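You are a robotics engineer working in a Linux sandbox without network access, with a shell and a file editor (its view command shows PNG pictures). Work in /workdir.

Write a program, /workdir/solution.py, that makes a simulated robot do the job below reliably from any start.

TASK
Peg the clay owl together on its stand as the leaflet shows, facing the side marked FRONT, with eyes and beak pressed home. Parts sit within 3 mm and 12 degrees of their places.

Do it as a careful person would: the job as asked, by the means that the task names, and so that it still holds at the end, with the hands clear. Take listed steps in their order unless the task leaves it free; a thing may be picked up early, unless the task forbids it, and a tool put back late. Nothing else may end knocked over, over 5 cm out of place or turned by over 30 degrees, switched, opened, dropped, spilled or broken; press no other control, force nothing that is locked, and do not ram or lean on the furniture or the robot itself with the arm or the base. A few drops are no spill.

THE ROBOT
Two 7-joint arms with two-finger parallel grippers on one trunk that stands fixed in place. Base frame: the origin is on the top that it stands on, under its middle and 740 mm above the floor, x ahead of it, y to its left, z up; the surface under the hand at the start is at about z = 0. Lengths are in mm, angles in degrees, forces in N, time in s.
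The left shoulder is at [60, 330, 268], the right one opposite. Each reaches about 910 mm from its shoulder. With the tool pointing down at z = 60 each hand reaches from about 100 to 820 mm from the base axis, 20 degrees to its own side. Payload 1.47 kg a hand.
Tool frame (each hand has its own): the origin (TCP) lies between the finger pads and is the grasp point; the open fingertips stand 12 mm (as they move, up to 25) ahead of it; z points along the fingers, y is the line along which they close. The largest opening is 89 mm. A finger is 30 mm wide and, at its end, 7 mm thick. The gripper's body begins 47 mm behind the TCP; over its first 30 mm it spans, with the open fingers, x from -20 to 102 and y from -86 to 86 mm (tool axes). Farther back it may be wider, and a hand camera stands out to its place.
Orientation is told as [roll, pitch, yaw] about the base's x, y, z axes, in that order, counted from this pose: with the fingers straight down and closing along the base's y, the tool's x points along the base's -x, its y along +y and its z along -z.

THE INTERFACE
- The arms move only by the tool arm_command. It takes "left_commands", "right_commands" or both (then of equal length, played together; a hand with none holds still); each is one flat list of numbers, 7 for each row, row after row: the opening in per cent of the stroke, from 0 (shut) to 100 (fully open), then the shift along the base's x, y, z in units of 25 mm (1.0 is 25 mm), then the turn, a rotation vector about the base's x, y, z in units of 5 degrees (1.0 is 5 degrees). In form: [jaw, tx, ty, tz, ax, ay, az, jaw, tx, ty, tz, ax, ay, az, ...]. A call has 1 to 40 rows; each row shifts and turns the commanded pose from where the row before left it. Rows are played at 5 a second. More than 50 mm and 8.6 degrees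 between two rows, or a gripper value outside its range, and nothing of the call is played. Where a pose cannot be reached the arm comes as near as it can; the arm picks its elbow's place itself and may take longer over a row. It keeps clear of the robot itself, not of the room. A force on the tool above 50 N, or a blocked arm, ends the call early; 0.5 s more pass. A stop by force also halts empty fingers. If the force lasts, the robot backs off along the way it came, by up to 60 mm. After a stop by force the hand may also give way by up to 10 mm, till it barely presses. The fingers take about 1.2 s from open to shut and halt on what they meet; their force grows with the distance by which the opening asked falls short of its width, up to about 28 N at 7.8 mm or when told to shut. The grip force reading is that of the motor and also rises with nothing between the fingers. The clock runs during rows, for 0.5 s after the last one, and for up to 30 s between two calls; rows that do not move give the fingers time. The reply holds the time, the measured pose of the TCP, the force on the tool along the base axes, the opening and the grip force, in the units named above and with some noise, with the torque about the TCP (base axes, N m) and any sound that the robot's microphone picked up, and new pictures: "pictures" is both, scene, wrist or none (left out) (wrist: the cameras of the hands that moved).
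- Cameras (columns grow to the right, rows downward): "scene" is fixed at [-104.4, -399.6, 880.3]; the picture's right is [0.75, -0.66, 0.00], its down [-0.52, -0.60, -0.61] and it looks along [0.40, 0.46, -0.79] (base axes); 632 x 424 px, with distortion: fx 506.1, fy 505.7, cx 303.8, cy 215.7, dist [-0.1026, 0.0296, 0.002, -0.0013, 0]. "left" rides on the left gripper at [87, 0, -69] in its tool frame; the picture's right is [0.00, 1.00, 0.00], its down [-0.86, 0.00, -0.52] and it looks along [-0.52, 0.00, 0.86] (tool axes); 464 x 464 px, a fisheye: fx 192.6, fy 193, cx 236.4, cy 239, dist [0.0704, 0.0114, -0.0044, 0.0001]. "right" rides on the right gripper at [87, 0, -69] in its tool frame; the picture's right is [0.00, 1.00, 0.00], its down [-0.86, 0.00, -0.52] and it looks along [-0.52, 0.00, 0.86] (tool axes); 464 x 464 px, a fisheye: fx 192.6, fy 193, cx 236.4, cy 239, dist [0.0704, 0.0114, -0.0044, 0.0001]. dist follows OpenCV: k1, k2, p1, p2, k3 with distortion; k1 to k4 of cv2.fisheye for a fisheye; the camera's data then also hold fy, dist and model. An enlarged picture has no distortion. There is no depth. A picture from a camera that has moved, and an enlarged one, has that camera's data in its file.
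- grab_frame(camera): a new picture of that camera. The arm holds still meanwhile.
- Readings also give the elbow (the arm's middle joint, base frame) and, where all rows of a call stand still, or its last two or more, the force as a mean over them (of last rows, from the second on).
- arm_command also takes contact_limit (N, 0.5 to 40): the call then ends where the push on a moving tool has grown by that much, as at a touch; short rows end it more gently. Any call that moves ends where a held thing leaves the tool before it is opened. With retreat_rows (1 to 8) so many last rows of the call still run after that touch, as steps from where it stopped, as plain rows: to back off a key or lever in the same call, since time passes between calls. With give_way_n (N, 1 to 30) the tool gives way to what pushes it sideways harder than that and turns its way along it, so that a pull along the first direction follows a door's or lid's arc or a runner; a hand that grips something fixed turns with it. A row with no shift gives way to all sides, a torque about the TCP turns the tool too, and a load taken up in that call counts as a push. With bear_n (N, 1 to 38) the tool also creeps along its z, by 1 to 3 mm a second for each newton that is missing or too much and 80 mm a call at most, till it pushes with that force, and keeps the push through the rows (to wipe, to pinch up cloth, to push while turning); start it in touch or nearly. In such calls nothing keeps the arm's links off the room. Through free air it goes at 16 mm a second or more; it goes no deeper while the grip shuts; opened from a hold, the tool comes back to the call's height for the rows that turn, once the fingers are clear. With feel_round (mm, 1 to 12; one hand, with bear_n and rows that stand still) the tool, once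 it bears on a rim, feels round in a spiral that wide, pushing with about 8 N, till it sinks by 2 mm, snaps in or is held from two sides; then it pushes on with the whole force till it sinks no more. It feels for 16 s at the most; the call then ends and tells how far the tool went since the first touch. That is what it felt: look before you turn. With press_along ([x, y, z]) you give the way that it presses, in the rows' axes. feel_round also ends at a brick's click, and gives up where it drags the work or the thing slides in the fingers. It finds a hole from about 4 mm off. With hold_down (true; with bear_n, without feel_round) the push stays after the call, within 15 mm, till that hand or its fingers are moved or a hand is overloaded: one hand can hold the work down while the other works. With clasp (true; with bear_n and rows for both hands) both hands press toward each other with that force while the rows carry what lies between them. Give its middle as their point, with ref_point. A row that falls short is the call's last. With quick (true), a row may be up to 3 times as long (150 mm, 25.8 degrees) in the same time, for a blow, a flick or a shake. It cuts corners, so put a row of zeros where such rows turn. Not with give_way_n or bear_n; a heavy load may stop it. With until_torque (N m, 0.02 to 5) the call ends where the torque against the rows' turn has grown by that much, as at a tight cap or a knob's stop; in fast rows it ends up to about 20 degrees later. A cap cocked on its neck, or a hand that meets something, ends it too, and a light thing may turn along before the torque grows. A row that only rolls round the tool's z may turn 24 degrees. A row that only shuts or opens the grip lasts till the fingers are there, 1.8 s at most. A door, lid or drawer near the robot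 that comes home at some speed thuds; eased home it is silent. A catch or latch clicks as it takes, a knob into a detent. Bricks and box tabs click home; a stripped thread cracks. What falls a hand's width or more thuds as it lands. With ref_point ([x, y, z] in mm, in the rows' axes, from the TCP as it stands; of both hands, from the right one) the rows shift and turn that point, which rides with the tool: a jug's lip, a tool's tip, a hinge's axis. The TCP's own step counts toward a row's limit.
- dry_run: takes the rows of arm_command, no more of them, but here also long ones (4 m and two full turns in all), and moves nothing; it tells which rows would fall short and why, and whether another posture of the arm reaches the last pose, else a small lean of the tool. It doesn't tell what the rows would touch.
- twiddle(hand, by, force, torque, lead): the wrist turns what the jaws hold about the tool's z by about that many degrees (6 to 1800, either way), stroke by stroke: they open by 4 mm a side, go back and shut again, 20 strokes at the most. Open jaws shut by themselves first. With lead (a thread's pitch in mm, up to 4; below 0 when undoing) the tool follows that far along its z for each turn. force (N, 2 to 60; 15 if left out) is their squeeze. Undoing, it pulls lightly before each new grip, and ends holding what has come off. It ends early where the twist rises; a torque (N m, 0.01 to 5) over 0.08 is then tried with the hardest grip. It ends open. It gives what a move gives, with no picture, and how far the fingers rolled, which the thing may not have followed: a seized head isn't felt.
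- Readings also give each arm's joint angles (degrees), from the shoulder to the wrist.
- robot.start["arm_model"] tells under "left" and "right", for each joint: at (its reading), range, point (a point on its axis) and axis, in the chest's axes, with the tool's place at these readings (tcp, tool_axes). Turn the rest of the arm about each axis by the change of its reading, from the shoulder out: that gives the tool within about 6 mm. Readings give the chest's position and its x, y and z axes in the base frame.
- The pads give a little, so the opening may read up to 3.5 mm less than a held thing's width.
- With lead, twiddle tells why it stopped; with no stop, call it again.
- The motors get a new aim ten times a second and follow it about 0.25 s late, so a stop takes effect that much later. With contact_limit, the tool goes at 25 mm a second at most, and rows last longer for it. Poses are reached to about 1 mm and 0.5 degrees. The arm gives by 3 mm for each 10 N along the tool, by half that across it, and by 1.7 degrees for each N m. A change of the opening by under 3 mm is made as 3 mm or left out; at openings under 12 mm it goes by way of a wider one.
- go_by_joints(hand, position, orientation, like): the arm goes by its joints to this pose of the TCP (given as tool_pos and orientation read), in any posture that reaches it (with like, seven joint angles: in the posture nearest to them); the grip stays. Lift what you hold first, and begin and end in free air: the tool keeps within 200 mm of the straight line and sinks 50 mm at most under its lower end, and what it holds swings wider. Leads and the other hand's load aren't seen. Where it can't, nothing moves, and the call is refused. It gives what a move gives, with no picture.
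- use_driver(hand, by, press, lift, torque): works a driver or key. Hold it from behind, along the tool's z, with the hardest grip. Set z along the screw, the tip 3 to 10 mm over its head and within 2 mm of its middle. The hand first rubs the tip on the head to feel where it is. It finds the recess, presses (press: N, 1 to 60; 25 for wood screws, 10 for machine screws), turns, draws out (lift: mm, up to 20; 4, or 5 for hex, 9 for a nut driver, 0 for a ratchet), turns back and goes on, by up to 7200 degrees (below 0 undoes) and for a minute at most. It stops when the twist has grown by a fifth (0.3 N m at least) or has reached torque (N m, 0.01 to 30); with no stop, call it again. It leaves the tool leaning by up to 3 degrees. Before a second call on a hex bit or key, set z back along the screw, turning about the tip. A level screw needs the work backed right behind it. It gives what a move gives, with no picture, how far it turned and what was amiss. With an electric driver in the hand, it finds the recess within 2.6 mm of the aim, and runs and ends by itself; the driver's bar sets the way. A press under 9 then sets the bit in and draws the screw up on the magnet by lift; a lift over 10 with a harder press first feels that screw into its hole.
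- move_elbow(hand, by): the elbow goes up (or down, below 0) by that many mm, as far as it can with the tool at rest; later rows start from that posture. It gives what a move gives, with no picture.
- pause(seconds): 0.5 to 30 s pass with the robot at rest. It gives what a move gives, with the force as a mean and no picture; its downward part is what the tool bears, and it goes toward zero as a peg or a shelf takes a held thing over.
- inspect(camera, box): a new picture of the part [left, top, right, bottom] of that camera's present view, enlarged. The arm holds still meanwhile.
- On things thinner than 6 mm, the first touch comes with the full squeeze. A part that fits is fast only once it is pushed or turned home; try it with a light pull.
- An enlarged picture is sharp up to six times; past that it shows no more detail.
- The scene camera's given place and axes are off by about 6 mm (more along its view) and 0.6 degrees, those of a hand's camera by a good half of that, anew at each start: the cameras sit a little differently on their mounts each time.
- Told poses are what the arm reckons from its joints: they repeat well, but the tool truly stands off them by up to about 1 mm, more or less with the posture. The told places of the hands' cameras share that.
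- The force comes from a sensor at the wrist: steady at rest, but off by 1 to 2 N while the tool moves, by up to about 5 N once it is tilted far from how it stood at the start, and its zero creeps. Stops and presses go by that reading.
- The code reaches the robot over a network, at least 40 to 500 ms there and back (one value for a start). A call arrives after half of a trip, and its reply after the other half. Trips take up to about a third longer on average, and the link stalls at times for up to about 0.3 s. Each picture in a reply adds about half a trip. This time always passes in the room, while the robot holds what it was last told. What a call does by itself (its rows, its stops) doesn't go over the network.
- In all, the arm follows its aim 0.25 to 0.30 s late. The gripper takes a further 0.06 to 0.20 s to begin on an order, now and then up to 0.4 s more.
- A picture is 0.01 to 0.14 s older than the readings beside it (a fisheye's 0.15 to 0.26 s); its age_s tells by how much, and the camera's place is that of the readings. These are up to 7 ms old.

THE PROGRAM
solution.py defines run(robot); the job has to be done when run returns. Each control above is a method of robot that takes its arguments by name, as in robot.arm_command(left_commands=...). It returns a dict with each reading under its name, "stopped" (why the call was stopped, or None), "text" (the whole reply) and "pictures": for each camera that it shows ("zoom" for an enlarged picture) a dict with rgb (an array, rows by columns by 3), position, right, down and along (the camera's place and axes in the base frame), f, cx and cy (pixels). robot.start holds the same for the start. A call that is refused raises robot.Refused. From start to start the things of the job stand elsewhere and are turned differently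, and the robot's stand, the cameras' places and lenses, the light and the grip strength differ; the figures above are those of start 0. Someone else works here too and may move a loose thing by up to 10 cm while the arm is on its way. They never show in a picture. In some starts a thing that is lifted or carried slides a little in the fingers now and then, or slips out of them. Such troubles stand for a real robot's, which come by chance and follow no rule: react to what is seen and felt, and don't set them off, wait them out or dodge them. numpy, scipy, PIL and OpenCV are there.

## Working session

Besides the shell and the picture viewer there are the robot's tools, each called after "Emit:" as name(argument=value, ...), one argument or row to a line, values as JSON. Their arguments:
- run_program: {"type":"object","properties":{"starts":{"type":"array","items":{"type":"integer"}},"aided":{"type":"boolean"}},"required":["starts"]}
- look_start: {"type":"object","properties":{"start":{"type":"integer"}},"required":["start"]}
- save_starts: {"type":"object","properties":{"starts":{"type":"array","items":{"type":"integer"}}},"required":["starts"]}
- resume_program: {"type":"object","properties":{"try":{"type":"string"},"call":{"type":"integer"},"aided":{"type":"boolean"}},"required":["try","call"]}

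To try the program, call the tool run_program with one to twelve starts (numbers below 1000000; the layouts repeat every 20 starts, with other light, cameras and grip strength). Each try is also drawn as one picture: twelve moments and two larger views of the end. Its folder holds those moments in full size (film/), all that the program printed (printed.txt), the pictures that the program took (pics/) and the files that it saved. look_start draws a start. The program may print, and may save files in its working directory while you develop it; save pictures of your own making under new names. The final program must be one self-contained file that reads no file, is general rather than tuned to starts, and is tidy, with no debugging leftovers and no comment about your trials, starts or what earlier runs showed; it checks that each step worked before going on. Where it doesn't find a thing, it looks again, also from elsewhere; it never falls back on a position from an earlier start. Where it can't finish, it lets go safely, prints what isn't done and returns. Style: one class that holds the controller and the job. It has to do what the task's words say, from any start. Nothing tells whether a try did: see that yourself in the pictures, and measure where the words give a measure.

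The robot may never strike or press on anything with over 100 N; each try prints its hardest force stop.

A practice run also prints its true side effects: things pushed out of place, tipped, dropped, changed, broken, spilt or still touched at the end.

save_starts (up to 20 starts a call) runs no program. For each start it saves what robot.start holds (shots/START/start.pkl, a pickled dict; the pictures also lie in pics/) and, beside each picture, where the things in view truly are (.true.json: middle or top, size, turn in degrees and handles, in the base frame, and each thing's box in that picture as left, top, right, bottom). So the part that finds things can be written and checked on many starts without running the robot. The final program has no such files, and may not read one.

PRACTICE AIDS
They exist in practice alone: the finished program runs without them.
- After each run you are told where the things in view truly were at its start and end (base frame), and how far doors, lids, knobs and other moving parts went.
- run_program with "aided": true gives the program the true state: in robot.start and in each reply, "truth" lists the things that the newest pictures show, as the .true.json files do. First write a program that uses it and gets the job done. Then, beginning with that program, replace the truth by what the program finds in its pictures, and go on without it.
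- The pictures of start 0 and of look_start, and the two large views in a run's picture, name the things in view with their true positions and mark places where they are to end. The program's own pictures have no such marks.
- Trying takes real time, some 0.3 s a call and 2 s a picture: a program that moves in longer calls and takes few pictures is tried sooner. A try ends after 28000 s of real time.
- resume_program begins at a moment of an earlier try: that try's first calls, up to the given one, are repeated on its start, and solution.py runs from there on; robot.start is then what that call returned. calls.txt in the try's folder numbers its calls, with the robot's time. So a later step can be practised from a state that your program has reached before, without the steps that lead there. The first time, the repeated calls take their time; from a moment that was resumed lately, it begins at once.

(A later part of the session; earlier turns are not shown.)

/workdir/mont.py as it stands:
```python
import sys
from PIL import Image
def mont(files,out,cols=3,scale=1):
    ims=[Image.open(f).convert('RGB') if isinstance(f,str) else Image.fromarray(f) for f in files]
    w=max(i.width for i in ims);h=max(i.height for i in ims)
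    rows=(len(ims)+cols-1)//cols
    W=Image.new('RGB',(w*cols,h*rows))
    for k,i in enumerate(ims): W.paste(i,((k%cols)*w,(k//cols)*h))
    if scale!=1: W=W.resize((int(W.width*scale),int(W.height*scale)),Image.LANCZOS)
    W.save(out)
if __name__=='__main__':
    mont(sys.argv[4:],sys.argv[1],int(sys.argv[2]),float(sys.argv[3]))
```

View /workdir/v/m.png

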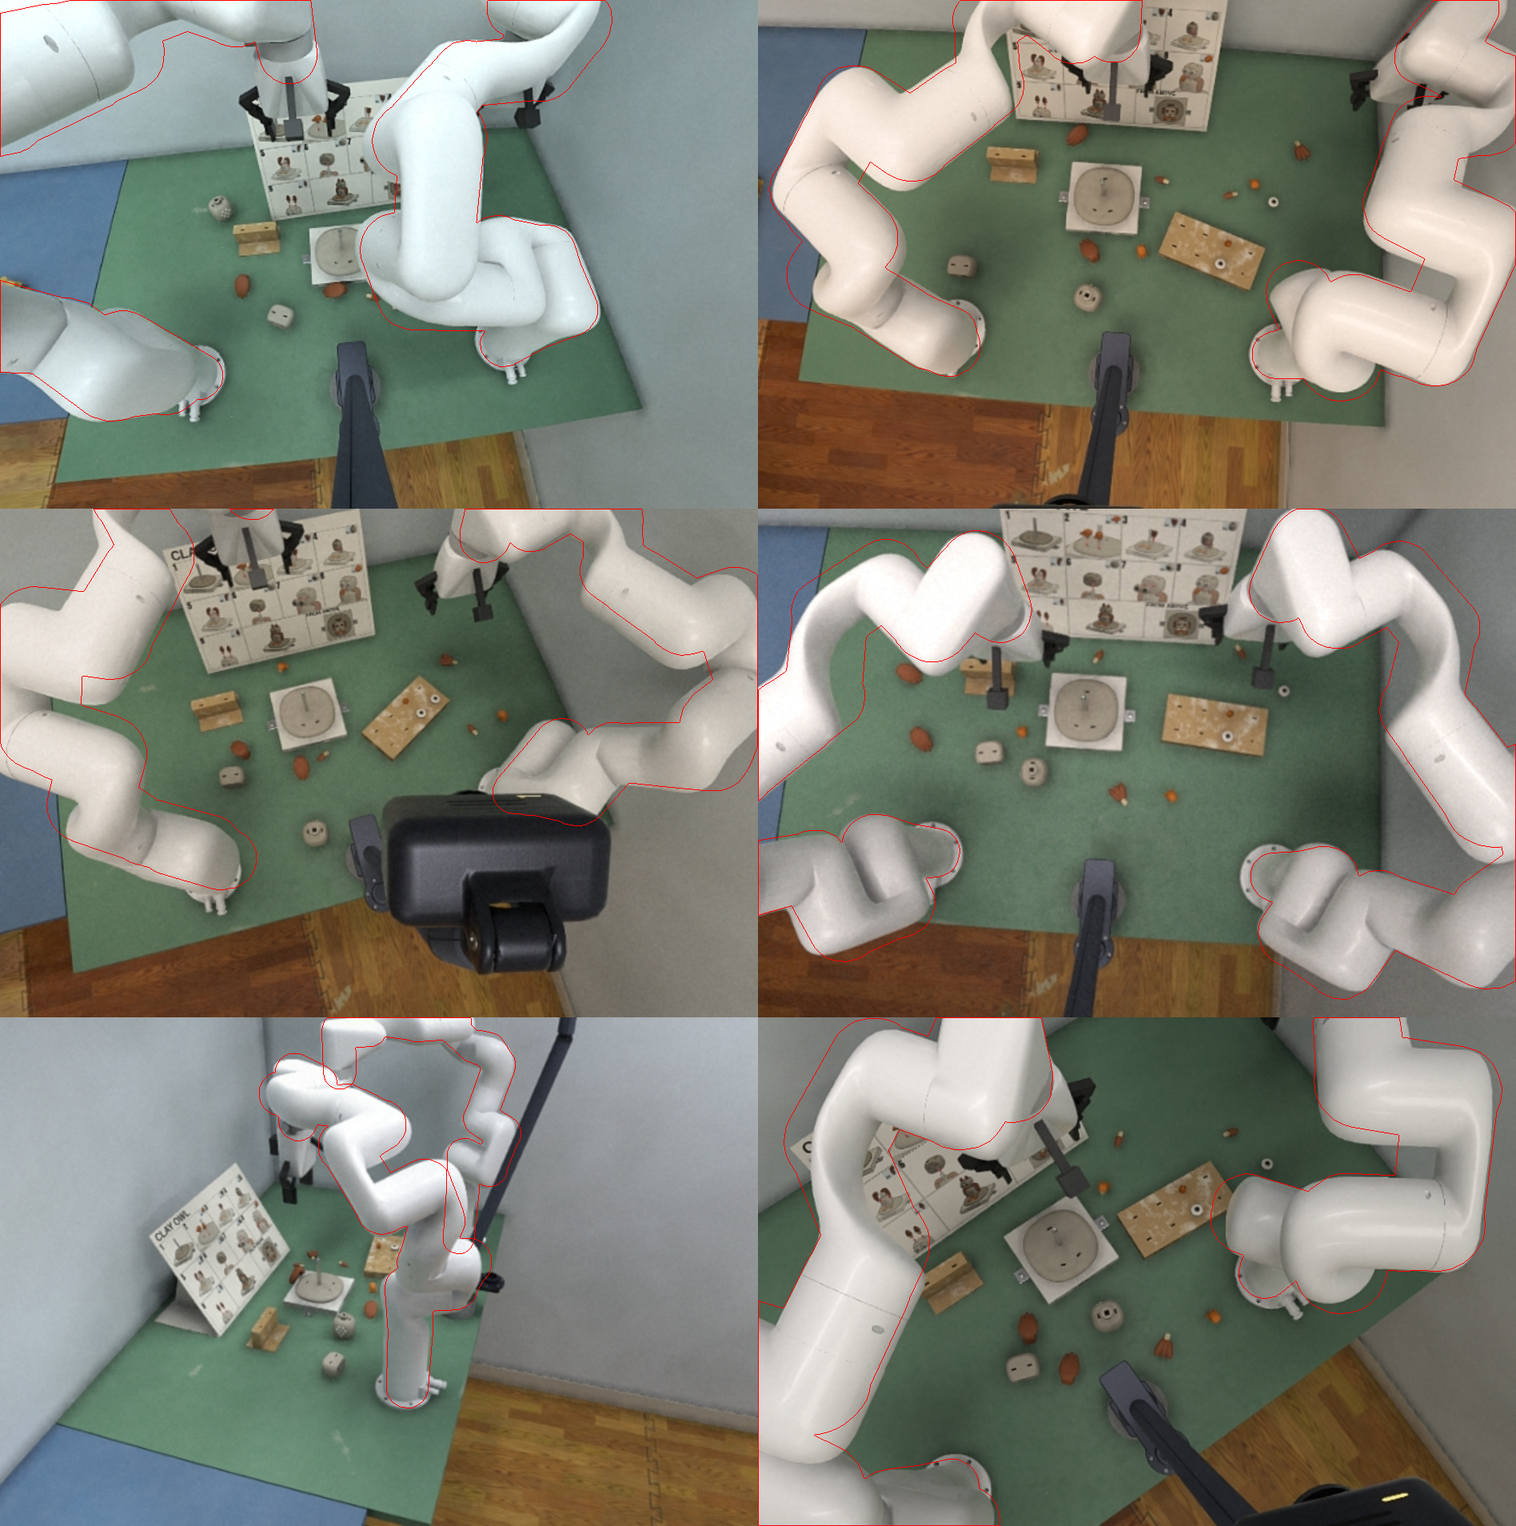

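```bash
cd /workdir; mkdir -p src; cat > src/a_geometry.py <<'EOF'
"""Pegs the clay owl together on its stand.  Lengths are in mm, angles in degrees, forces in N."""
from functools import lru_cache
from itertools import product
from types import SimpleNamespace as Record

import cv2
import numpy as np
from scipy.spatial import ConvexHull, cKDTree
from scipy.spatial.transform import Rotation

X, Y, Z = np.eye(3)
HANDS = ("left", "right")
OTHER = {"left": "right", "right": "left"}


# ---------------------------------------------------------------- poses and cameras

def norm(v):
    return np.linalg.norm(v, axis=-1)


def unit(v):
    v = np.asarray(v, float)
    return v / (norm(v)[..., None] + 1e-12)


def turn(vector):
    """Rotation matrix of a rotation vector in degrees."""
    return cv2.Rodrigues(np.radians(np.asarray(vector, float)))[0]


def turn_vector(R):
    return Rotation.from_matrix(R).as_rotvec(degrees=True)


def angle_of(R):
    return np.degrees(np.arccos(np.clip((np.trace(R[:3, :3]) - 1) / 2, -1, 1)))


def angle_between(a, b):
    return np.degrees(np.arccos(np.clip((unit(a) * unit(b)).sum(-1), -1, 1)))


def turn_onto(a, b):
    """The least rotation that takes direction a to direction b."""
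    axis = np.cross(a, b)
    if norm(axis) < 1e-9:
        axis = np.cross(a, X if abs(unit(a)[0]) < 0.9 else Y)
    return turn(unit(axis) * angle_between(a, b))


def pose(place=(0, 0, 0), R=None):
    T = np.eye(4)
    T[:3, 3] = place
    if R is not None:
        T[:3, :3] = R
    return T


def spin(vector):
    return pose(R=turn(vector))


def inverse(T):
    return pose(-T[:3, :3].T @ T[:3, 3], T[:3, :3].T)


def apply(T, points):
    return np.asarray(points) @ T[:3, :3].T + T[:3, 3]


def shifted(T, by):
    return pose(T[:3, 3] + by, T[:3, :3])


def between(A, B, share):
    """The pose that lies the given share of the straight way from A to B."""
    R = turn(share * turn_vector(B[:3, :3] @ A[:3, :3].T)) @ A[:3, :3]
    return pose(A[:3, 3] + share * (B[:3, 3] - A[:3, 3]), R)


def apart(A, B):
    """Distance and angle between two poses."""
    return norm(A[:3, 3] - B[:3, 3]), angle_of(A[:3, :3].T @ B[:3, :3])


TOOL_DOWN = np.diag([-1.0, 1.0, -1.0])


def tool_pose(reply, hand):
    R = Rotation.from_euler("xyz", reply[hand + "_orientation"], degrees=True).as_matrix()
    return pose(reply[hand + "_tool_pos"], R @ TOOL_DOWN)


def orientation_of(T):
    return Rotation.from_matrix(T[:3, :3] @ TOOL_DOWN).as_euler("xyz", degrees=True)


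def camera_pose(picture):
    axes = np.array([picture["right"], picture["down"], picture["along"]]).T
    return pose(picture["position"], Rotation.from_matrix(axes).as_matrix())


def lens_of(picture):
    K = np.array([[picture["f"], 0, picture["cx"]],
                  [0, picture.get("fy", picture["f"]), picture["cy"]], [0, 0, 1]], float)
    return Record(K=K, model=picture.get("model"), dist=np.array(picture.get("dist", ()), float))


def to_pixels(lens, points):
    """Pixels of points that are given in the camera's own axes."""
    x, y, z = np.moveaxis(points, -1, 0)
    k = lens.dist
    if lens.model == "fisheye":
        r = np.hypot(x, y) + 1e-9
        t = np.minimum(np.arctan2(r, z), 1.6)
        t2 = t * t
        s = t * (1 + t2 * (k[0] + t2 * (k[1] + t2 * (k[2] + t2 * k[3])))) / r
        a, b = x * s, y * s
    else:
        z = np.maximum(z, 1.0)
        a, b = x / z, y / z
        if lens.model == "radial":
            r2 = np.minimum(a * a + b * b, 4.0)
            s = 1 + r2 * (k[0] + r2 * (k[1] + r2 * k[4]))
            a, b = (a * s + 2 * k[2] * a * b + k[3] * (r2 + 2 * a * a),
                    b * s + k[2] * (r2 + 2 * b * b) + 2 * k[3] * a * b)
    return np.stack([lens.K[0, 0] * a + lens.K[0, 2], lens.K[1, 1] * b + lens.K[1, 2]], -1)


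def project(view, points):
    return to_pixels(view.lens, apply(inverse(view.T), points))


def rays(view, pixels):
    """Directions in the base frame along which the given pixels look."""
    pixels = np.asarray(pixels, float).reshape(-1, 1, 2)
    lens = view.lens
    if lens.model == "fisheye":
        flat = cv2.fisheye.undistortPoints(pixels, lens.K, lens.dist)
    else:
        flat = cv2.undistortPoints(pixels, lens.K, lens.dist if lens.model else None)
    return unit(np.c_[flat[:, 0], np.ones(len(flat))]) @ view.T[:3, :3].T


def at_height(view, pixels, z):
    """The points at height z that the given pixels show."""
    d = rays(view, pixels)
    return view.T[:3, 3] + d * ((z - view.T[2, 3]) / np.minimum(d[:, 2:], -1e-3))
EOF
cat > src/b_arm.py <<'EOF'


# ---------------------------------------------------------------- the arms

# The right arm with all joints at zero, from its shoulder; the left arm is its mirror image.
SIDE = {"left": -1.0, "right": 1.0}
JOINT_POINTS = np.array([[0, 0, 0], [0, 0, 0], [0, 0, 293], [52.5, 0, 293], [-25, 0, 635.5],
                         [-25, 0, 635.5], [-101, 0, 732.5], [-101, 0, 882.4]])
JOINT_LOW = np.array([-175, -116, -175, -3, -175, -95, -175.0])
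JOINT_HIGH = np.array([175, 118, 175, 181, 175, 178, 175.0])
TOOL_AT_ZERO = np.diag([-1.0, -1.0, 1.0])
LINK_SHAPES = {  # link: (radius, centre line)
    0: (48, [(0, 0, -250), (0, 0, -100)]),
    1: (47, [(0, 0, -60), (0, -8, 5), (0, 45, 0)]),
    2: (46, [(0, 85, -3), (0, 85, 100), (0, 0, 115), (0, 0, 170)]),
    3: (44, [(0, 0, 215), (0, 0, 265), (52.5, 5, 293), (52.5, -40, 293)]),
    4: (42, [(52.5, -78, 293), (-22, -80, 385), (-25, 3, 390), (-25, 0, 440)]),
    5: (38, [(-25, 0, 480), (-25, 0, 510), (-25, -68, 565), (-25, -70, 638)]),
    6: (41, [(-25, -30, 635), (-25, 10, 633), (-101, 0, 628), (-101, 0, 720)]),
}


def beads(line, spacing):
    """Points along a line of straight pieces."""
    line = np.array(line, float)
    out = [line[:1]]
    for a, b in zip(line, line[1:]):
        out.append(np.linspace(a, b, int(np.ceil(norm(b - a) / spacing)) + 1)[1:])
    return np.concatenate(out)


ARM_BALLS = np.array([[link, *(p - JOINT_POINTS[max(link - 1, 0)]), radius]
                      for link, (radius, line) in LINK_SHAPES.items() for p in beads(line, 48)])
BALL_LINK = ARM_BALLS[:, 0].astype(int)
MAST_BALLS = np.array([[*p, 62] for p in beads([(-5, 0, 20), (-10, 0, 130)], 40)]
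                      + [[*p, 35] for p in beads([(-20, 0, 170), (-80, 0, 900)], 45)])


def shoulder(hand):
    return np.array([60, -330 * SIDE[hand], 268])


def axis_turns(axis, angles):
    """Rotation matrices about y (axis 1) or z (axis 2), for an array of angles in radians."""
    c, s = np.cos(angles), np.sin(angles)
    i, j = (2, 0) if axis == 1 else (0, 1)
    R = np.zeros(np.shape(angles) + (3, 3))
    R[..., axis, axis] = 1
    R[..., i, i] = R[..., j, j] = c
    R[..., i, j], R[..., j, i] = -s, s
    return R


def link_frames(hand, joints):
    """Rotations and origins of the base, the seven links and the tool, for N postures."""
    q = np.radians(np.atleast_2d(joints))
    R = np.zeros((len(q), 9, 3, 3))
    p = np.zeros((len(q), 9, 3))
    R[:, 0], p[:, :2] = np.eye(3), shoulder(hand)
    for i in range(7):
        R[:, i + 1] = R[:, i] @ (axis_turns(1, q[:, i]) if i % 2 else axis_turns(2, SIDE[hand] * q[:, i]))
        p[:, i + 2] = p[:, i + 1] + R[:, i + 1] @ (JOINT_POINTS[i + 1] - JOINT_POINTS[i])
    R[:, 8] = R[:, 7] @ TOOL_AT_ZERO
    return R, p


def tool_of(hand, joints):
    R, p = link_frames(hand, joints)
    return pose(p[0, 8], R[0, 8])


def postures(hand, T, step=5.0, spare=6.0):
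    """Joint angles that put the tool at T, found in closed form for each angle of the last joint."""
    q7 = np.radians(np.tile(np.arange(-168.0, 168.1, step), 2))
    branch = np.repeat([1.0, -1.0], len(q7) // 2)
    R7 = T[:3, :3] @ TOOL_AT_ZERO
    R6 = R7 @ axis_turns(2, -q7)
    wrist = T[:3, 3] - R7 @ (JOINT_POINTS[7] - JOINT_POINTS[6]) - R6 @ (JOINT_POINTS[6] - JOINT_POINTS[5])
    s = np.einsum("nij,ni->nj", R6, shoulder(hand) - wrist)
    upper, fore = JOINT_POINTS[3], JOINT_POINTS[4] - JOINT_POINTS[3]
    with np.errstate(invalid="ignore", divide="ignore"):
        bend = np.arccos((norm(s) ** 2 - upper @ upper - fore @ fore) / (2 * norm(upper) * norm(fore)))
        q4 = bend + np.arctan2(upper[0], upper[2]) - np.arctan2(fore[0], fore[2])
        t = -(axis_turns(1, -q4) @ upper + fore)
        q6 = branch * np.arccos(t[:, 2] / np.hypot(s[:, 0], s[:, 2])) - np.arctan2(s[:, 0], s[:, 2])
        u = np.einsum("nij,nj->ni", axis_turns(1, q6), s)
        q5 = np.arctan2(t[:, 1], t[:, 0]) - np.arctan2(u[:, 1], u[:, 0])
        R3 = R6 @ axis_turns(1, -q6) @ axis_turns(2, -q5) @ axis_turns(1, -q4)
        q2 = np.arccos(np.clip(R3[:, 2, 2], -1, 1))
        q1 = np.arctan2(R3[:, 1, 2], R3[:, 0, 2])
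        q3 = np.arctan2(R3[:, 2, 1], -R3[:, 2, 0])
    q = np.r_[np.c_[q1, q2, q3, q4, q5, q6, q7], np.c_[q1 + np.pi, -q2, q3 + np.pi, q4, q5, q6, q7]]
    q = np.degrees(q[np.isfinite(q).all(1)])
    q[:, ::2] *= SIDE[hand]
    middle = (JOINT_LOW + JOINT_HIGH) / 2
    q = (q - middle + 180) % 360 - 180 + middle
    return q[joint_room(q) > spare]


def joint_room(joints):
    return np.minimum(joints - JOINT_LOW, JOINT_HIGH - joints).min(-1)


def jacobians(hand, R, p):
    axes = np.stack([R[:, i + 1, :, 1] if i % 2 else SIDE[hand] * R[:, i + 1, :, 2] for i in range(7)], 1)
    return np.concatenate([np.cross(axes, p[:, 8:] - p[:, 1:8]) / 300, axes], -1).transpose(0, 2, 1)


def agility(hand, joints):
    """How far postures are from a singular one."""
    J = jacobians(hand, *link_frames(hand, joints))
    return np.sqrt(np.abs(np.linalg.eigvalsh(J @ J.transpose(0, 2, 1))[:, 0]))


def follow(hand, joints, way):
    """The postures that N given ones pass through as the tool follows a list of close poses."""
    q = np.array(np.atleast_2d(joints), float)
    out = []
    for T in way:
        for _ in range(2):
            R, p = link_frames(hand, q)
            J = jacobians(hand, R, p)
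            D = T[:3, :3] @ R[:, 8].transpose(0, 2, 1)
            D = (D - D.transpose(0, 2, 1)) / 2
            miss = np.c_[(T[:3, 3] - p[:, 8]) / 300, D[:, 2, 1], D[:, 0, 2], D[:, 1, 0]]
            Jt = J.transpose(0, 2, 1)
            q = q + np.degrees((Jt @ np.linalg.solve(J @ Jt + 1e-5 * np.eye(6), miss[..., None]))[..., 0])
        out.append(q)
    return np.array(out)


def straight(A, B, step=15.0, angle=5.0):
    """Close poses on the straight way from A to B, without A."""
    distance, turned = apart(A, B)
    count = int(max(1, np.ceil(distance / step), np.ceil(turned / angle)))
    return [between(A, B, (i + 1) / count) for i in range(count)]


def knuckle(opening):
    """Where a finger's outer hinge lies (y, z in the tool's axes) at this opening."""
    y = opening / 2 + 26.0
    return y, np.sqrt(55.0 ** 2 - (y - 35.0) ** 2) - 90.8


def hand_balls(opening):
    """A rough hull of the gripper and its camera, as balls in the tool's axes."""
    y, z = knuckle(opening)
    half = [(0, 14, -125, 42), (0, 20, -95, 38), (0, 25, -68, 30), (0, y - 4, z, 22),
            (0, y - 18, z + 24, 20), (7, y - 22, z + 51, 12), (-7, y - 22, z + 51, 12)]
    camera = [(50, 0, -112, 20), (70, 0, -95, 20), (92, 0, -78, 26)]
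    return np.array(half + [(a, -b, c, r) for a, b, c, r in half] + camera, float)


def arm_balls(hand, joints, on_tool):
    """Centres (N, balls, 3), radii and links of the balls that cover an arm and what rides on its tool."""
    R, p = link_frames(hand, joints)
    links = np.r_[BALL_LINK, np.full(len(on_tool), 8)]
    local = np.r_[ARM_BALLS[:, 1:4] * [1, SIDE[hand], 1], on_tool[:, :3]]
    return p[:, links] + np.einsum("nbij,bj->nbi", R[:, links], local), np.r_[ARM_BALLS[:, 4], on_tool[:, 3]], links


def box(T, low, high):
    """An obstacle that spans low to high in the axes T."""
    low, high = np.array(low, float), np.array(high, float)
    return Record(into=inverse(T @ pose((low + high) / 2)), half=np.abs(high - low) / 2)


def box_distance(block, points):
    d = np.abs(apply(block.into, points)) - block.half
    return norm(np.maximum(d, 0)) + np.minimum(d.max(-1), 0)


def ball_gap(centres, radii, others, other_radii):
    """The least gap between two sets of balls, for each of N postures."""
    square = ((centres ** 2).sum(-1)[..., None] + (others ** 2).sum(-1)[..., None, :]
              - 2 * centres @ np.swapaxes(others, -1, -2))
    return (np.sqrt(np.maximum(square, 0)) - radii[:, None] - other_radii).min((-1, -2))
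EOF
cat > coll.py <<'EOF'

import pickle, time
from PIL import Image
class Coll:
    """data collection helper (uses truth)"""
    def __init__(s,robot):
        s.robot=robot; s.r=robot.start; s.rng=np.random.default_rng(0)
        s.truth=robot.start['truth']; s.log=[]
        s.mount={h:inverse(s.tool(h))@camera_pose(s.r['pictures'][h]) for h in HANDS}
        s.lens=lens_of(s.r['pictures']['left']); s.scene=Record(T=camera_pose(s.r['pictures']['scene']),lens=lens_of(s.r['pictures']['scene']))
        s.jaw={h:100 for h in HANDS}
        tall=s.find('tall peg block')[0]['centre']; s.stand=np.array([tall[0]-63,tall[1]-200,0])
        I=np.eye(4); S=pose(s.stand)
        s.fixed=[box(I,(-2e3,-2e3,-500),(2e3,2e3,0)),box(S,(380,-2e3,-500),(2e3,2e3,2e3)),box(S,(-2e3,-2e3,-500),(2e3,-600,2e3)),
            box(S,(-75,-75,0),(75,75,35)),box(S,(-8,-8,0),(8,8,120))]
        for t in s.truth:
            T=pose(t['centre'],turn(Z*t['yaw'])); h=np.array(t['size'])/2
            if t['name']=='owl leaflet':
                L=pose([*t['centre'][:2],0],turn(Z*(t['yaw']+90)))@pose([-97,0,0],turn(Y*28))
                s.fixed.append(box(L,(0,-212,-50),(300,212,302)))
            elif t['tilt'] in(0,) : s.fixed.append(box(T,-h,h))
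            else: s.fixed.append(box(pose([*t['centre'][:2],0]),(-25,-25,0),(25,25,2*t['centre'][2]+8)))
    def find(s,n): return [t for t in s.truth if t['name']==n]
    def tool(s,h): return tool_pose(s.r,h)
    def q(s,h): return np.array(s.r[h+'_joint angles'])
    def room(s,h,q):
        c,r,l=arm_balls(h,q,hand_balls(s.r[h+'_width']))
        oc,orad,_=arm_balls(OTHER[h],s.q(OTHER[h]),hand_balls(s.r[OTHER[h]+'_width']))
        m=l>=2; marg=np.where(l[m]==8,8,22)
        g=np.min([(box_distance(b,c[:,m])-r[m]-marg).min(1) for b in s.fixed],0)
        g=np.minimum(g,ball_gap(c[:,m],r[m],np.r_[oc[0],MAST_BALLS[:,:3]],np.r_[orad,MAST_BALLS[:,3]])-20)
        g=np.minimum(g,ball_gap(c[:,l>=6],r[l>=6],c[:,l<=3],r[l<=3])-10)
        g=np.minimum(g,ball_gap(c[:,l==5],r[l==5],c[:,l<=2],r[l<=2])-10)
        g=np.minimum(g,ball_gap(c[:,-3:],r[-3:],c[:,(l==5)|(l==4)],r[(l==5)|(l==4)])-8)
        return g
    def clear(s,h,a,b,lim=0):
        n=int(np.abs(a-b).max()/2.5)+2
        return s.room(h,np.linspace(a,b,n)).min()>=lim
    def path(s,h,goal):
        a=s.q(h); lim=min(0,s.room(h,a)[0]-1)
        if s.clear(h,a,goal,lim): return [goal]
        for sc in(10,20,30,45,60):
            V=np.clip((a+goal)/2+s.rng.normal(0,sc,(60,7)),JOINT_LOW+8,JOINT_HIGH-8); V=V[s.room(h,V)>5]
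            V=V[np.argsort(norm(V-a)+norm(V-goal))]
            for v in V[:15]:
                if s.clear(h,a,v,lim) and s.clear(h,v,goal): return [v,goal]
    def go(s,h,Ts):
        if isinstance(Ts,np.ndarray): Ts=[Ts]
        Q=np.concatenate([postures(h,T) for T in Ts])
        if not len(Q): return False
        g=s.room(h,Q); ok=(g>0)&(agility(h,Q)>.08); Q=Q[ok]; g=g[ok]
        for q in Q[np.argsort(norm(Q-s.q(h))-np.minimum(g,30))][:3]:
            P=s.path(h,q)
            if P is None: continue
            for w in P:
                a=s.q(h); n=int(np.abs(w-a).max()/60)+1
                for v in np.linspace(a,w,n+1)[1:]:
                    T=tool_of(h,v); t0=s.r['clock']; t1=time.time(); a=s.q(h)
                    try: s.r=s.robot.go_by_joints(hand=h,position=T[:3,3].tolist(),orientation=orientation_of(T).tolist(),like=v.tolist())
                    except s.robot.Refused as e:
                        print('REFUSED',h,e,np.round(v),s.room(h,v)); return False
                    print('go',h,'dq %.0f qerr %.1f perr %.1f %.2f dt %.1f real %.1f'%(np.abs(v-a).max(),np.abs(s.q(h)-v).max(),*apart(T,s.tool(h)),s.r['clock']-t0,time.time()-t1),s.r['stopped'])
            return True
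        return False
    def move(s,h,T,jaw=None,step=30,ang=8,extra=0,start=None,**kw):
        A=s.tool(h) if start is None else start; d=T[:3,3]-A[:3,3]; w=turn_vector(T[:3,:3]@A[:3,:3].T)
        n=int(max(1,np.ceil(norm(d)/step),np.ceil(norm(w)/ang)))
        if jaw is not None: s.jaw[h]=jaw
        rows=[float(v) for v in[s.jaw[h],*(d/n/25),*(w/n/5)]]*n+[float(s.jaw[h]),0,0,0,0,0,0]*extra
        s.r=s.robot.arm_command(**{h+'_commands':rows},**kw)
        if s.r['stopped']: print('STOP',s.r['stopped'])
        return s.r
    def look_poses(s,h,P,az,el,dist=168,rolls=range(0,360,30)):
        d=-turn(Z*az)@turn(-Y*el)@X; R=turn_onto(Z,d)
        return [pose(P-d*dist,R@turn(Z*r))@inverse(s.mount[h]) for r in rolls]
    def zoom(s,h,P,size,name):
        v=s.scene if h=='scene' else Record(T=s.tool(h)@s.mount[h],lens=s.lens)
        u=project(v,P); w=max(size/norm(P-v.T[:3,3])*v.lens.K[0,0]/2,38)
        lim=[632,424]*2 if h=='scene' else [464]*4
        b=[int(round(np.clip(a,0,m))) for a,m in zip((u[0]-w,u[1]-w,u[0]+w,u[1]+w),lim)]
        r=s.robot.inspect(camera=h,box=b); z=r['pictures']['zoom']
        z.update(hand=h,box=b,truth=r.get('truth'),reply={k:v for k,v in s.r.items() if k!='pictures'})
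        Image.fromarray(z['rgb']).save(name+'.png'); pickle.dump(z,open(name+'.pkl','wb')); return z
    def settle(s): s.r=s.robot.pause(seconds=.5)
    def park(s,h):
        y=-SIDE[h]
        return s.go(h,[pose([330,y*400 if h=='left' else s.stand[1]-420,330],turn(Z*a)@TOOL_DOWN) for a in(-30,0,30)])
EOF
cat > exp.py <<'EOF'
def run(robot):
    c=Coll(robot)
    views=[(180,88),(180,55),(90,50),(0,55),(270,50),(135,25),(225,25),(45,25),(315,25),(180,14),(90,14),(270,14),(0,14)]
    def shoot(h,name,P,size,views=views,dist=168):
        for az,el in sorted(views):
            if c.go(h,c.look_poses(h,np.array(P,float),az,el,dist)):
                c.settle(); c.zoom(h,np.array(P,float),size,f'{name}_{az%360:03d}_{el}')
            else: print('no view',name,az,el)
    print(c.park('right'))
    shoot('left','stand',c.stand+[0,0,50],150,dist=220)
    shoot('left','body',c.find('owl body')[0]['centre'],85)
    shoot('left','head',c.find('owl head')[0]['centre'],75)
    shoot('left','wing',[513,382,8],70)
    print(c.park('left'))
    shoot('right','tail',c.find('owl tail')[0]['centre'],60)
    shoot('right','foot',[297,-208,8],50)
    shoot('right','tuft',[467,-16,6],50)
    shoot('right','eye',[371,-283,25],50)
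    shoot('right','beak',[411,-228,28],50)
EOF
cat src/a_geometry.py src/b_arm.py coll.py exp.py > solution.py
python3 -c "
from solution import *
for h,q in(('left',[62.1, -32.7, -25.2, 127.4, -13.4, 83.0, -138]),('right',[-91.0, -68.9, 52.2, 123.1, 50.2, 106.3, 132.])):
    T=tool_of(h,q);print(T.round(2));t=time.time();Q=postures(h,T);print(len(Q),np.abs(Q-q).max(1).min(),max(apart(tool_of(h,k),T)[0] for k in Q),agility(h,q),time.time()-t)
"
```

```text
[[ -1.     0.    -0.   351.38]
 [  0.     1.     0.   173.04]
 [  0.     0.    -1.   326.02]
 [  0.     0.     0.     1.  ]]
80 2.1507884673815383 4.721768995590352e-13 [0.45397052] 0.007451057434082031
[[-1.0000e+00 -1.0000e-02  0.0000e+00  4.1463e+02]
 [-1.0000e-02  1.0000e+00 -0.0000e+00 -3.1638e+02]
 [-0.0000e+00 -0.0000e+00 -1.0000e+00  3.0104e+02]
 [ 0.0000e+00  0.0000e+00  0.0000e+00  1.0000e+00]]
82 5.684341886080802e-14 4.617981178760124e-13 [0.48950808] 0.007119894027709961
```

Emit:
run_program(
  starts=[0],
  aided=true,
)

```text
start 0: the program ran to its end; ended at 429 s after 365 calls; force stops 0; side effects: none; picture: runs/004_start0/film.png
truly, at the start (base frame, mm): owl body middle [307.0, 199.0, 33.0], turned 78.0 degrees; owl head middle [203.0, 206.0, 20.0], turned -68.0 degrees; ear tuft middle [467.0, -16.0, 6.0], turned -44.0 degrees; owl foot middle [471.0, 174.0, 8.0], turned -81.0 degrees; owl wing middle [513.0, 382.0, 6.0], turned -160.0 degrees; ear tuft middle [180.0, -306.0, 6.0], turned 5.0 degrees; owl foot middle [297.0, -208.0, 8.0], turned 119.0 degrees; owl wing middle [160.0, 75.0, 6.0], turned 119.0 degrees; owl tail middle [249.0, -97.0, 6.0], turned 86.0 degrees; owl eye middle [365.0, -234.0, 21.0], turned -83.0 degrees; owl eye middle [371.0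, -283.0, 21.0], turned -83.0 degrees; owl beak middle [411.0, -228.0, 26.0], turned -83.0 degrees; tall peg block middle [423.0, 250.0, 27.0], turned -90.0 degrees; owl leaflet middle [625.0, 82.0, 133.0], turned -90.0 degrees; low peg block middle [384.0, -206.0, 11.0], turned -83.0 degrees
truly, at the end (base frame, mm): owl body middle [179.0, 254.0, 33.0], turned 160.0 degrees; owl head middle [204.0, 204.0, 20.0], turned -68.0 degrees; ear tuft middle [467.0, -16.0, 6.0], turned -44.0 degrees; owl foot middle [471.0, 174.0, 8.0], turned -81.0 degrees; owl wing middle [513.0, 382.0, 6.0], turned -160.0 degrees; ear tuft middle [180.0, -306.0, 6.0], turned 5.0 degrees; owl foot middle [297.0, -208.0, 8.0], turned 119.0 degrees; owl wing middle [160.0, 75.0, 6.0], turned 119.0 degrees; owl tail middle [249.0, -97.0, 6.0], turned 86.0 degrees; owl eye middle [365.0, -234.0, 21.0], turned -83.0 degrees; owl eye middle [371.0, -283.0, 21.0], turned -83.0 degrees; owl beak middle [411.0, -228.0, 26.0], turned -83.0 degrees; low peg block middle [384.0, -206.0, 11.0], turned -83.0 degrees; tall peg block middle [423.0, 250.0, 27.0], turned -90.0 degrees; owl leaflet middle [625.0, 82.0, 133.0], turned -90.0 degrees
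ne
go right dq 39 qerr 2.2 perr 0.2 0.28 dt 1.6 real 0.7 None
go right dq 39 qerr 2.3 perr 0.2 0.21 dt 1.8 real 0.8 None
go right dq 46 qerr 3.2 perr 0.3 0.25 dt 2.1 real 0.9 None
go right dq 40 qerr 3.0 perr 0.3 0.22 dt 2.1 real 0.9 None
go right dq 35 qerr 1.5 perr 0.4 0.14 dt 1.9 real 0.8 None
go right dq 30 qerr 3.0 perr 0.7 0.28 dt 2.0 real 0.9 None
go right dq 31 qerr 3.5 perr 0.5 0.28 dt 1.9 real 0.7 None
go right dq 44 qerr 3.9 perr 0.5 0.15 dt 2.3 real 0.9 None
go right dq 45 qerr 5.0 perr 1.0 0.07 dt 1.7 real 0.8 None
go right dq 33 qerr 0.7 perr 2.0 0.20 dt 1.5 real 0.7 None
go right dq 33 qerr 0.4 perr 0.6 0.17 dt 1.4 real 0.7 None
go right dq 21 qerr 1.0 perr 0.6 0.35 dt 1.8 real 0.7 None
go right dq 37 qerr 1.1 perr 0.5 0.18 dt 1.6 real 0.7 None
go right dq 36 qerr 2.0 perr 0.3 0.33 dt 2.1 real 0.8 None
go right dq 57 qerr 2.5 perr 0.5 0.31 dt 2.6 real 1.0 None
go right dq 60 qerr 4.8 perr 0.5 0.23 dt 2.1 real 0.9 None
go right dq 55 qerr 1.2 perr 0.3 0.24 dt 2.0 real 0.8 None
go right dq 56 qerr 1.5 perr 0.3 0.13 dt 1.9 real 0.8 None
no view eye 270 14
go right dq 37 qerr 0.5 perr 0.4 0.25 dt 2.1 real 0.8 None
go right dq 40 qerr 0.9 perr 0.1 0.21 dt 2.0 real 0.8 None
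go right dq 32 qerr 0.4 perr 0.7 0.40 dt 2.0 real 0.8 None
go right dq 51 qerr 5.5 perr 0.5 0.12 dt 2.3 real 1.0 None
go right dq 34 qerr 0.4 perr 0.6 0.38 dt 1.9 real 0.8 None
go right dq 30 qerr 0.3 perr 0.9 0.17 dt 1.8 real 0.8 None
go right dq 48 qerr 0.2 perr 0.3 0.05 dt 2.3 real 1.0 None
go right dq 35 qerr 0.4 perr 0.4 0.10 dt 2.1 real 0.8 None
go right dq 32 qerr 1.4 perr 0.5 0.28 dt 1.9 real 0.7 None
go right dq 32 qerr 2.1 perr 0.6 0.26 dt 1.5 real 0.6 None
go right dq 30 qerr 4.0 perr 0.2 0.13 dt 1.9 real 0.7 None
go right dq 30 qerr 1.1 perr 0.7 0.14 dt 1.5 real 0.6 None
go right dq 35 qerr 0.6 perr 0.5 0.35 dt 2.1 real 0.8 None
go right dq 53 qerr 0.9 perr 0.3 0.17 dt 2.4 real 0.9 None
go right dq 53 qerr 2.5 perr 0.2 0.30 dt 1.9 real 0.8 None
go right dq 54 qerr 3.7 perr 0.6 0.37 dt 1.9 real 0.8 None
go right dq 43 qerr 1.1 perr 0.6 0.27 dt 2.2 real 0.9 None
go right dq 42 qerr 1.7 perr 0.2 0.37 dt 1.6 real 0.7 None
go right dq 44 qerr 3.5 perr 0.4 0.08 dt 1.7 real 0.7 None
go right dq 45 qerr 1.0 perr 0.7 0.20 dt 1.7 real 0.8 None
go right dq 35 qerr 3.5 perr 0.5 0.28 dt 2.1 real 0.8 None
go right dq 34 qerr 3.2 perr 0.4 0.30 dt 1.6 real 0.7 None
go right dq 33 qerr 2.2 perr 0.6 0.28 dt 1.9 real 0.8 None
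go right dq 34 qerr 1.1 perr 0.9 0.29 dt 1.5 real 0.7 None
```

```bash
cd /workdir; R=runs/004_start0; grep -v '^go' $R/printed.txt | cut -c1-220 | head -40; grep '^go' $R/printed.txt | sort -k6 -n -r | head -4; grep '^go' $R/printed.txt | grep -v None; python3 mont.py v/m.png 6 0.62 $R/stand_*.png $R/body_*.png $R/head_*.png; ls $R/*.png | sed 's/.*\///; s/.png//' | tr '\n' ' '
```

```text
True
no view stand 0 14
no view body 0 14
no view head 0 14
no view head 135 25
no view wing 0 14
no view wing 225 25
no view wing 270 14
no view wing 315 25
True
no view tail 0 14
no view tail 45 25
REFUSED right it found no way there; nothing moved [ 63. -26. -18. 171. 168.   1.  22.] [12.5074528]
no view tail 225 25
no view tail 270 14
no view foot 90 14
no view foot 225 25
no view tuft 0 14
no view tuft 45 25
no view tuft 90 14
no view tuft 180 14
no view tuft 315 25
no view eye 270 14
go left dq 52 qerr 16.1 perr 0.9 0.42 dt 1.8 real 0.8 None
go left dq 35 qerr 6.9 perr 0.3 0.37 dt 2.0 real 0.9 None
go right dq 59 qerr 6.2 perr 0.5 0.21 dt 2.4 real 1.1 None
go left dq 45 qerr 5.6 perr 0.2 0.22 dt 2.2 real 0.9 None
beak_000_14 beak_000_55 beak_045_25 beak_090_14 beak_090_50 beak_135_25 beak_180_14 beak_180_55 beak_180_88 beak_225_25 beak_270_14 beak_270_50 beak_315_25 body_000_55 body_045_25 body_090_14 body_090_50 body_135_25 body_180_14 body_180_55 body_180_88 body_225_25 body_270_14 body_270_50 body_315_25 eye_000_14 eye_000_55 eye_045_25 eye_090_14 eye_090_50 eye_135_25 eye_180_14 eye_180_55 eye_180_88 eye_225_25 eye_270_50 eye_315_25 film foot_000_14 foot_000_55 foot_045_25 foot_090_50 foot_135_25 foot_180_14 foot_180_55 foot_180_88 foot_270_14 foot_270_50 foot_315_25 head_000_55 head_045_25 head_090_14 head_090_50 head_180_14 head_180_55 head_180_88 head_225_25 head_270_14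 head_270_50 head_315_25 stand_000_55 stand_045_25 stand_090_14 stand_090_50 stand_135_25 stand_180_14 stand_180_55 stand_180_88 stand_225_25 stand_270_14 stand_270_50 stand_315_25 tail_000_55 tail_090_14 tail_090_50 tail_135_25 tail_180_14 tail_180_55 tail_180_88 tail_270_50 tail_315_25 tuft_000_55 tuft_090_50 tuft_135_25 tuft_180_55 tuft_180_88 tuft_225_25 tuft_270_14 tuft_270_50 wing_000_55 wing_045_25 wing_090_14 wing_090_50 wing_135_25 wing_180_14 wing_180_55 wing_180_88 wing_270_50 
```

View /workdir/v/m.png

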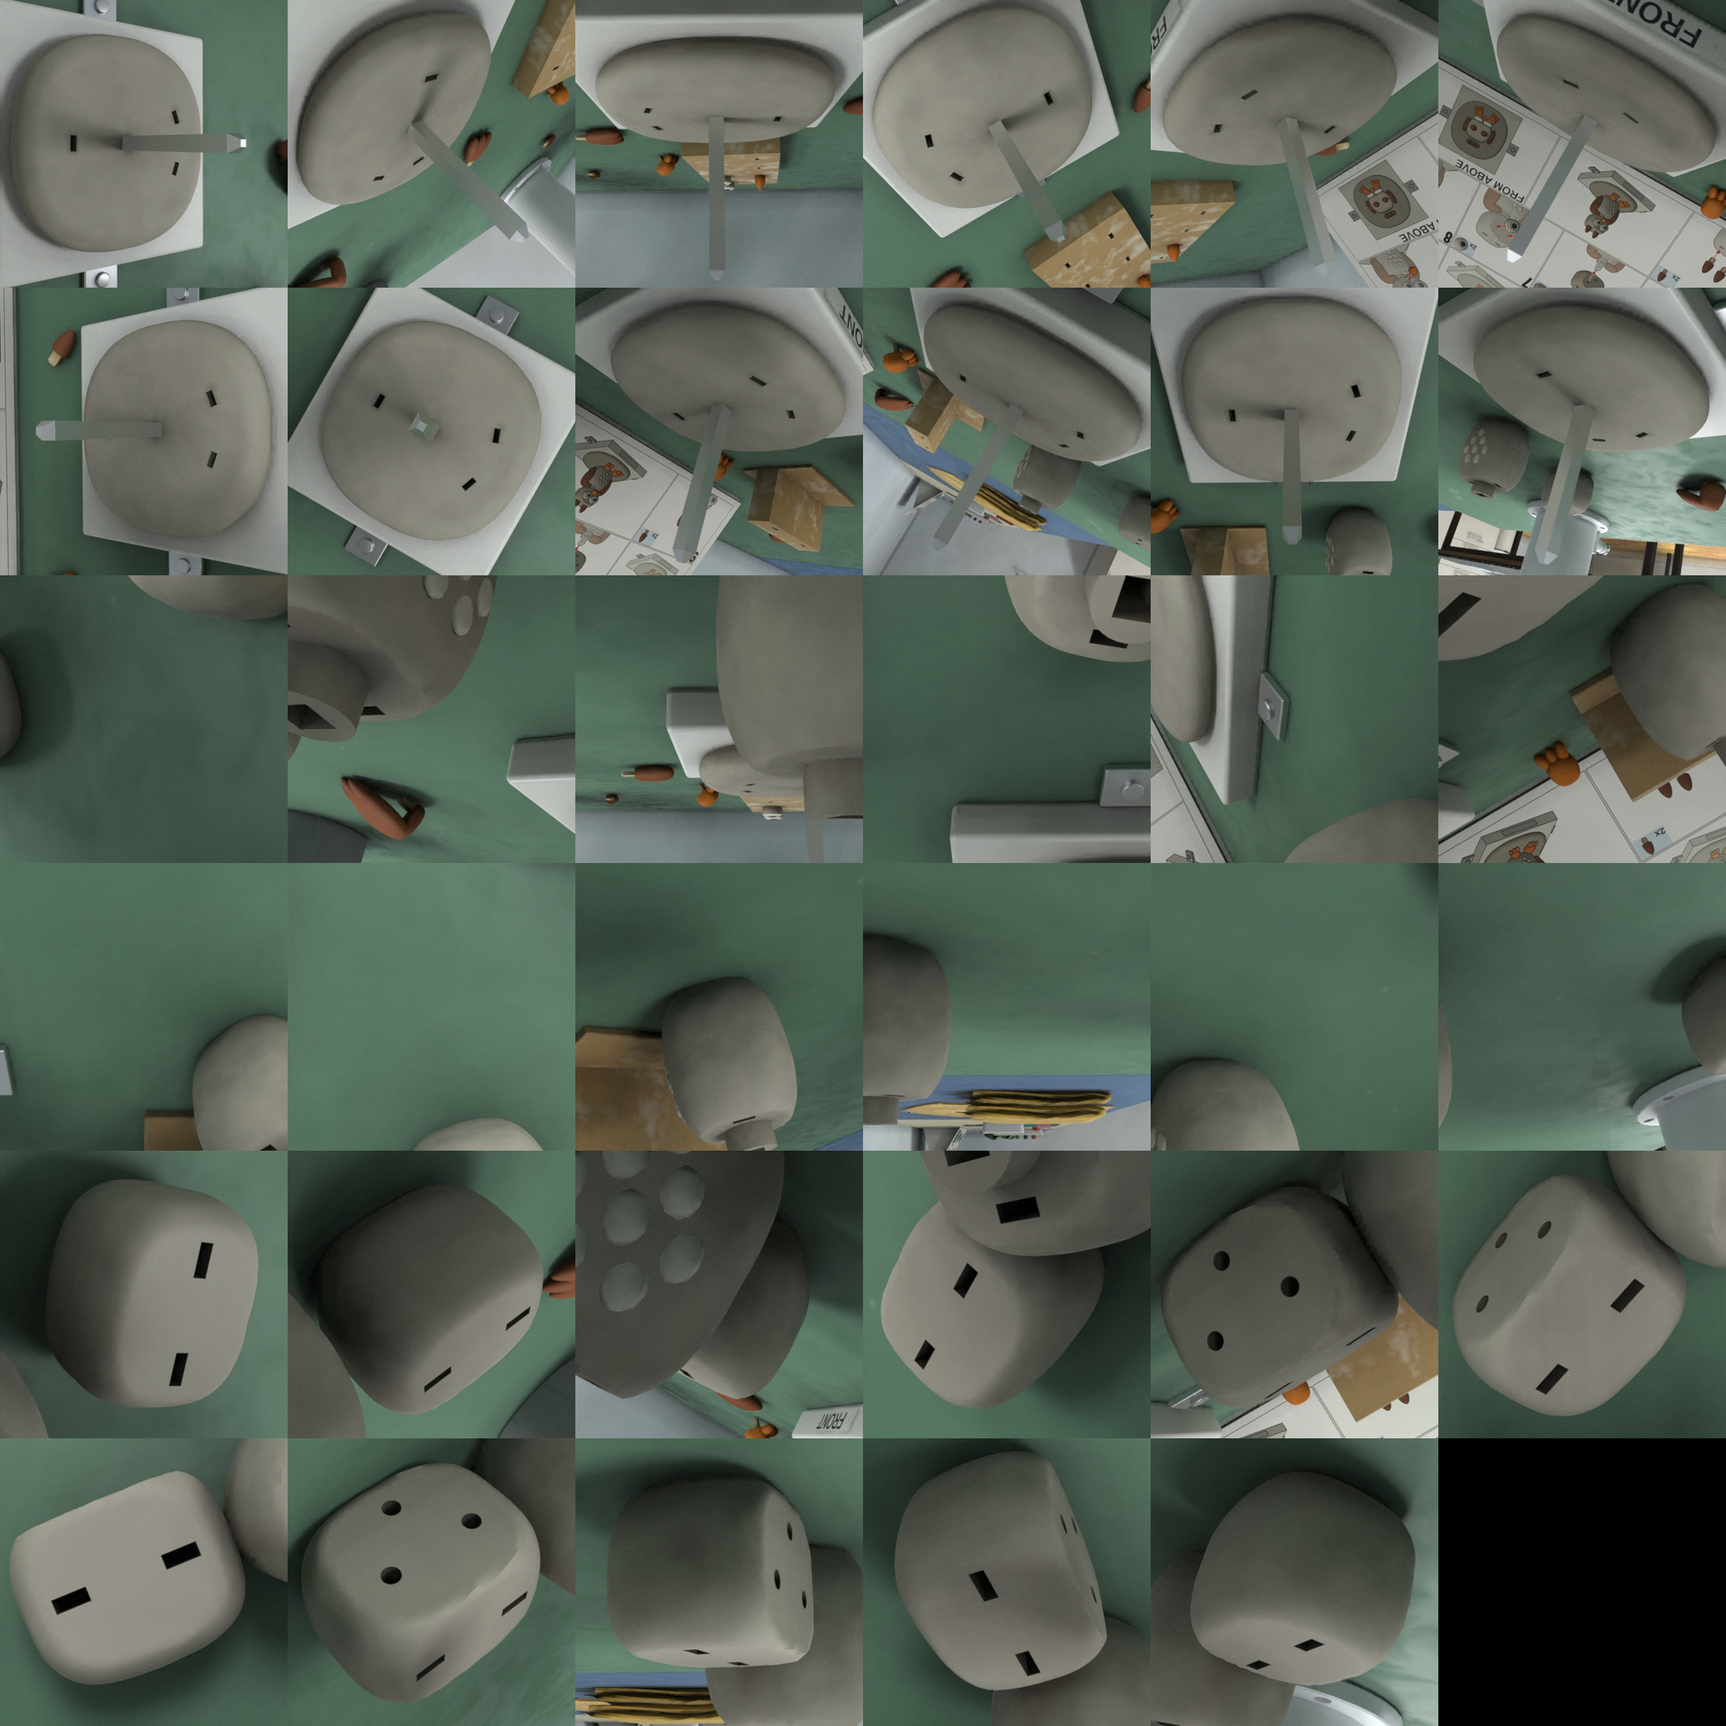

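```bash
cd /workdir; R=runs/004_start0; python3 -c "
import pickle,glob
L=[(pickle.load(open(f,'rb')),f) for f in glob.glob('$R/*.pkl')]
last=None
for z,f in sorted(L,key=lambda a:a[0]['reply']['clock']):
    for t in z['truth'] or []:
        if t['name']=='owl body' and t['centre']!=last: last=t['centre']; print(z['reply']['clock'],f,t['centre'],t['yaw'],z['reply']['left_tool_pos'])
"; python3 mont.py v/m.png 6 0.62 $R/wing_*.png $R/foot_*.png $R/tail_*.png;python3 mont.py v/m2.png 6 0.62 $R/tuft_*.png $R/eye_{000_14,045_25,180_88,090_50}.png $R/beak_{000_14,045_25,090_14,180_88,180_14,270_50}.png
```

```text
6.1 runs/004_start0/stand_000_55.pkl [307.0, 199.0, 33.0] 78.0 [426.2, 87.7, 145.3]
61.2 runs/004_start0/body_000_55.pkl [333.0, 255.0, 33.0] 80.0 [344.0, 161.1, 86.1]
86.8 runs/004_start0/body_180_14.pkl [356.0, 246.0, 33.0] 45.0 [252.5, 180.7, 80.3]
111.7 runs/004_start0/head_000_55.pkl [242.0, 259.0, 33.0] 54.0 [227.1, 240.6, 86.5]
114.7 runs/004_start0/head_045_25.pkl [207.0, 275.0, 33.0] 102.0 [220.4, 259.4, 75.3]
119.7 runs/004_start0/head_090_14.pkl [179.0, 254.0, 33.0] 160.0 [222.3, 260.8, 67.7]
```

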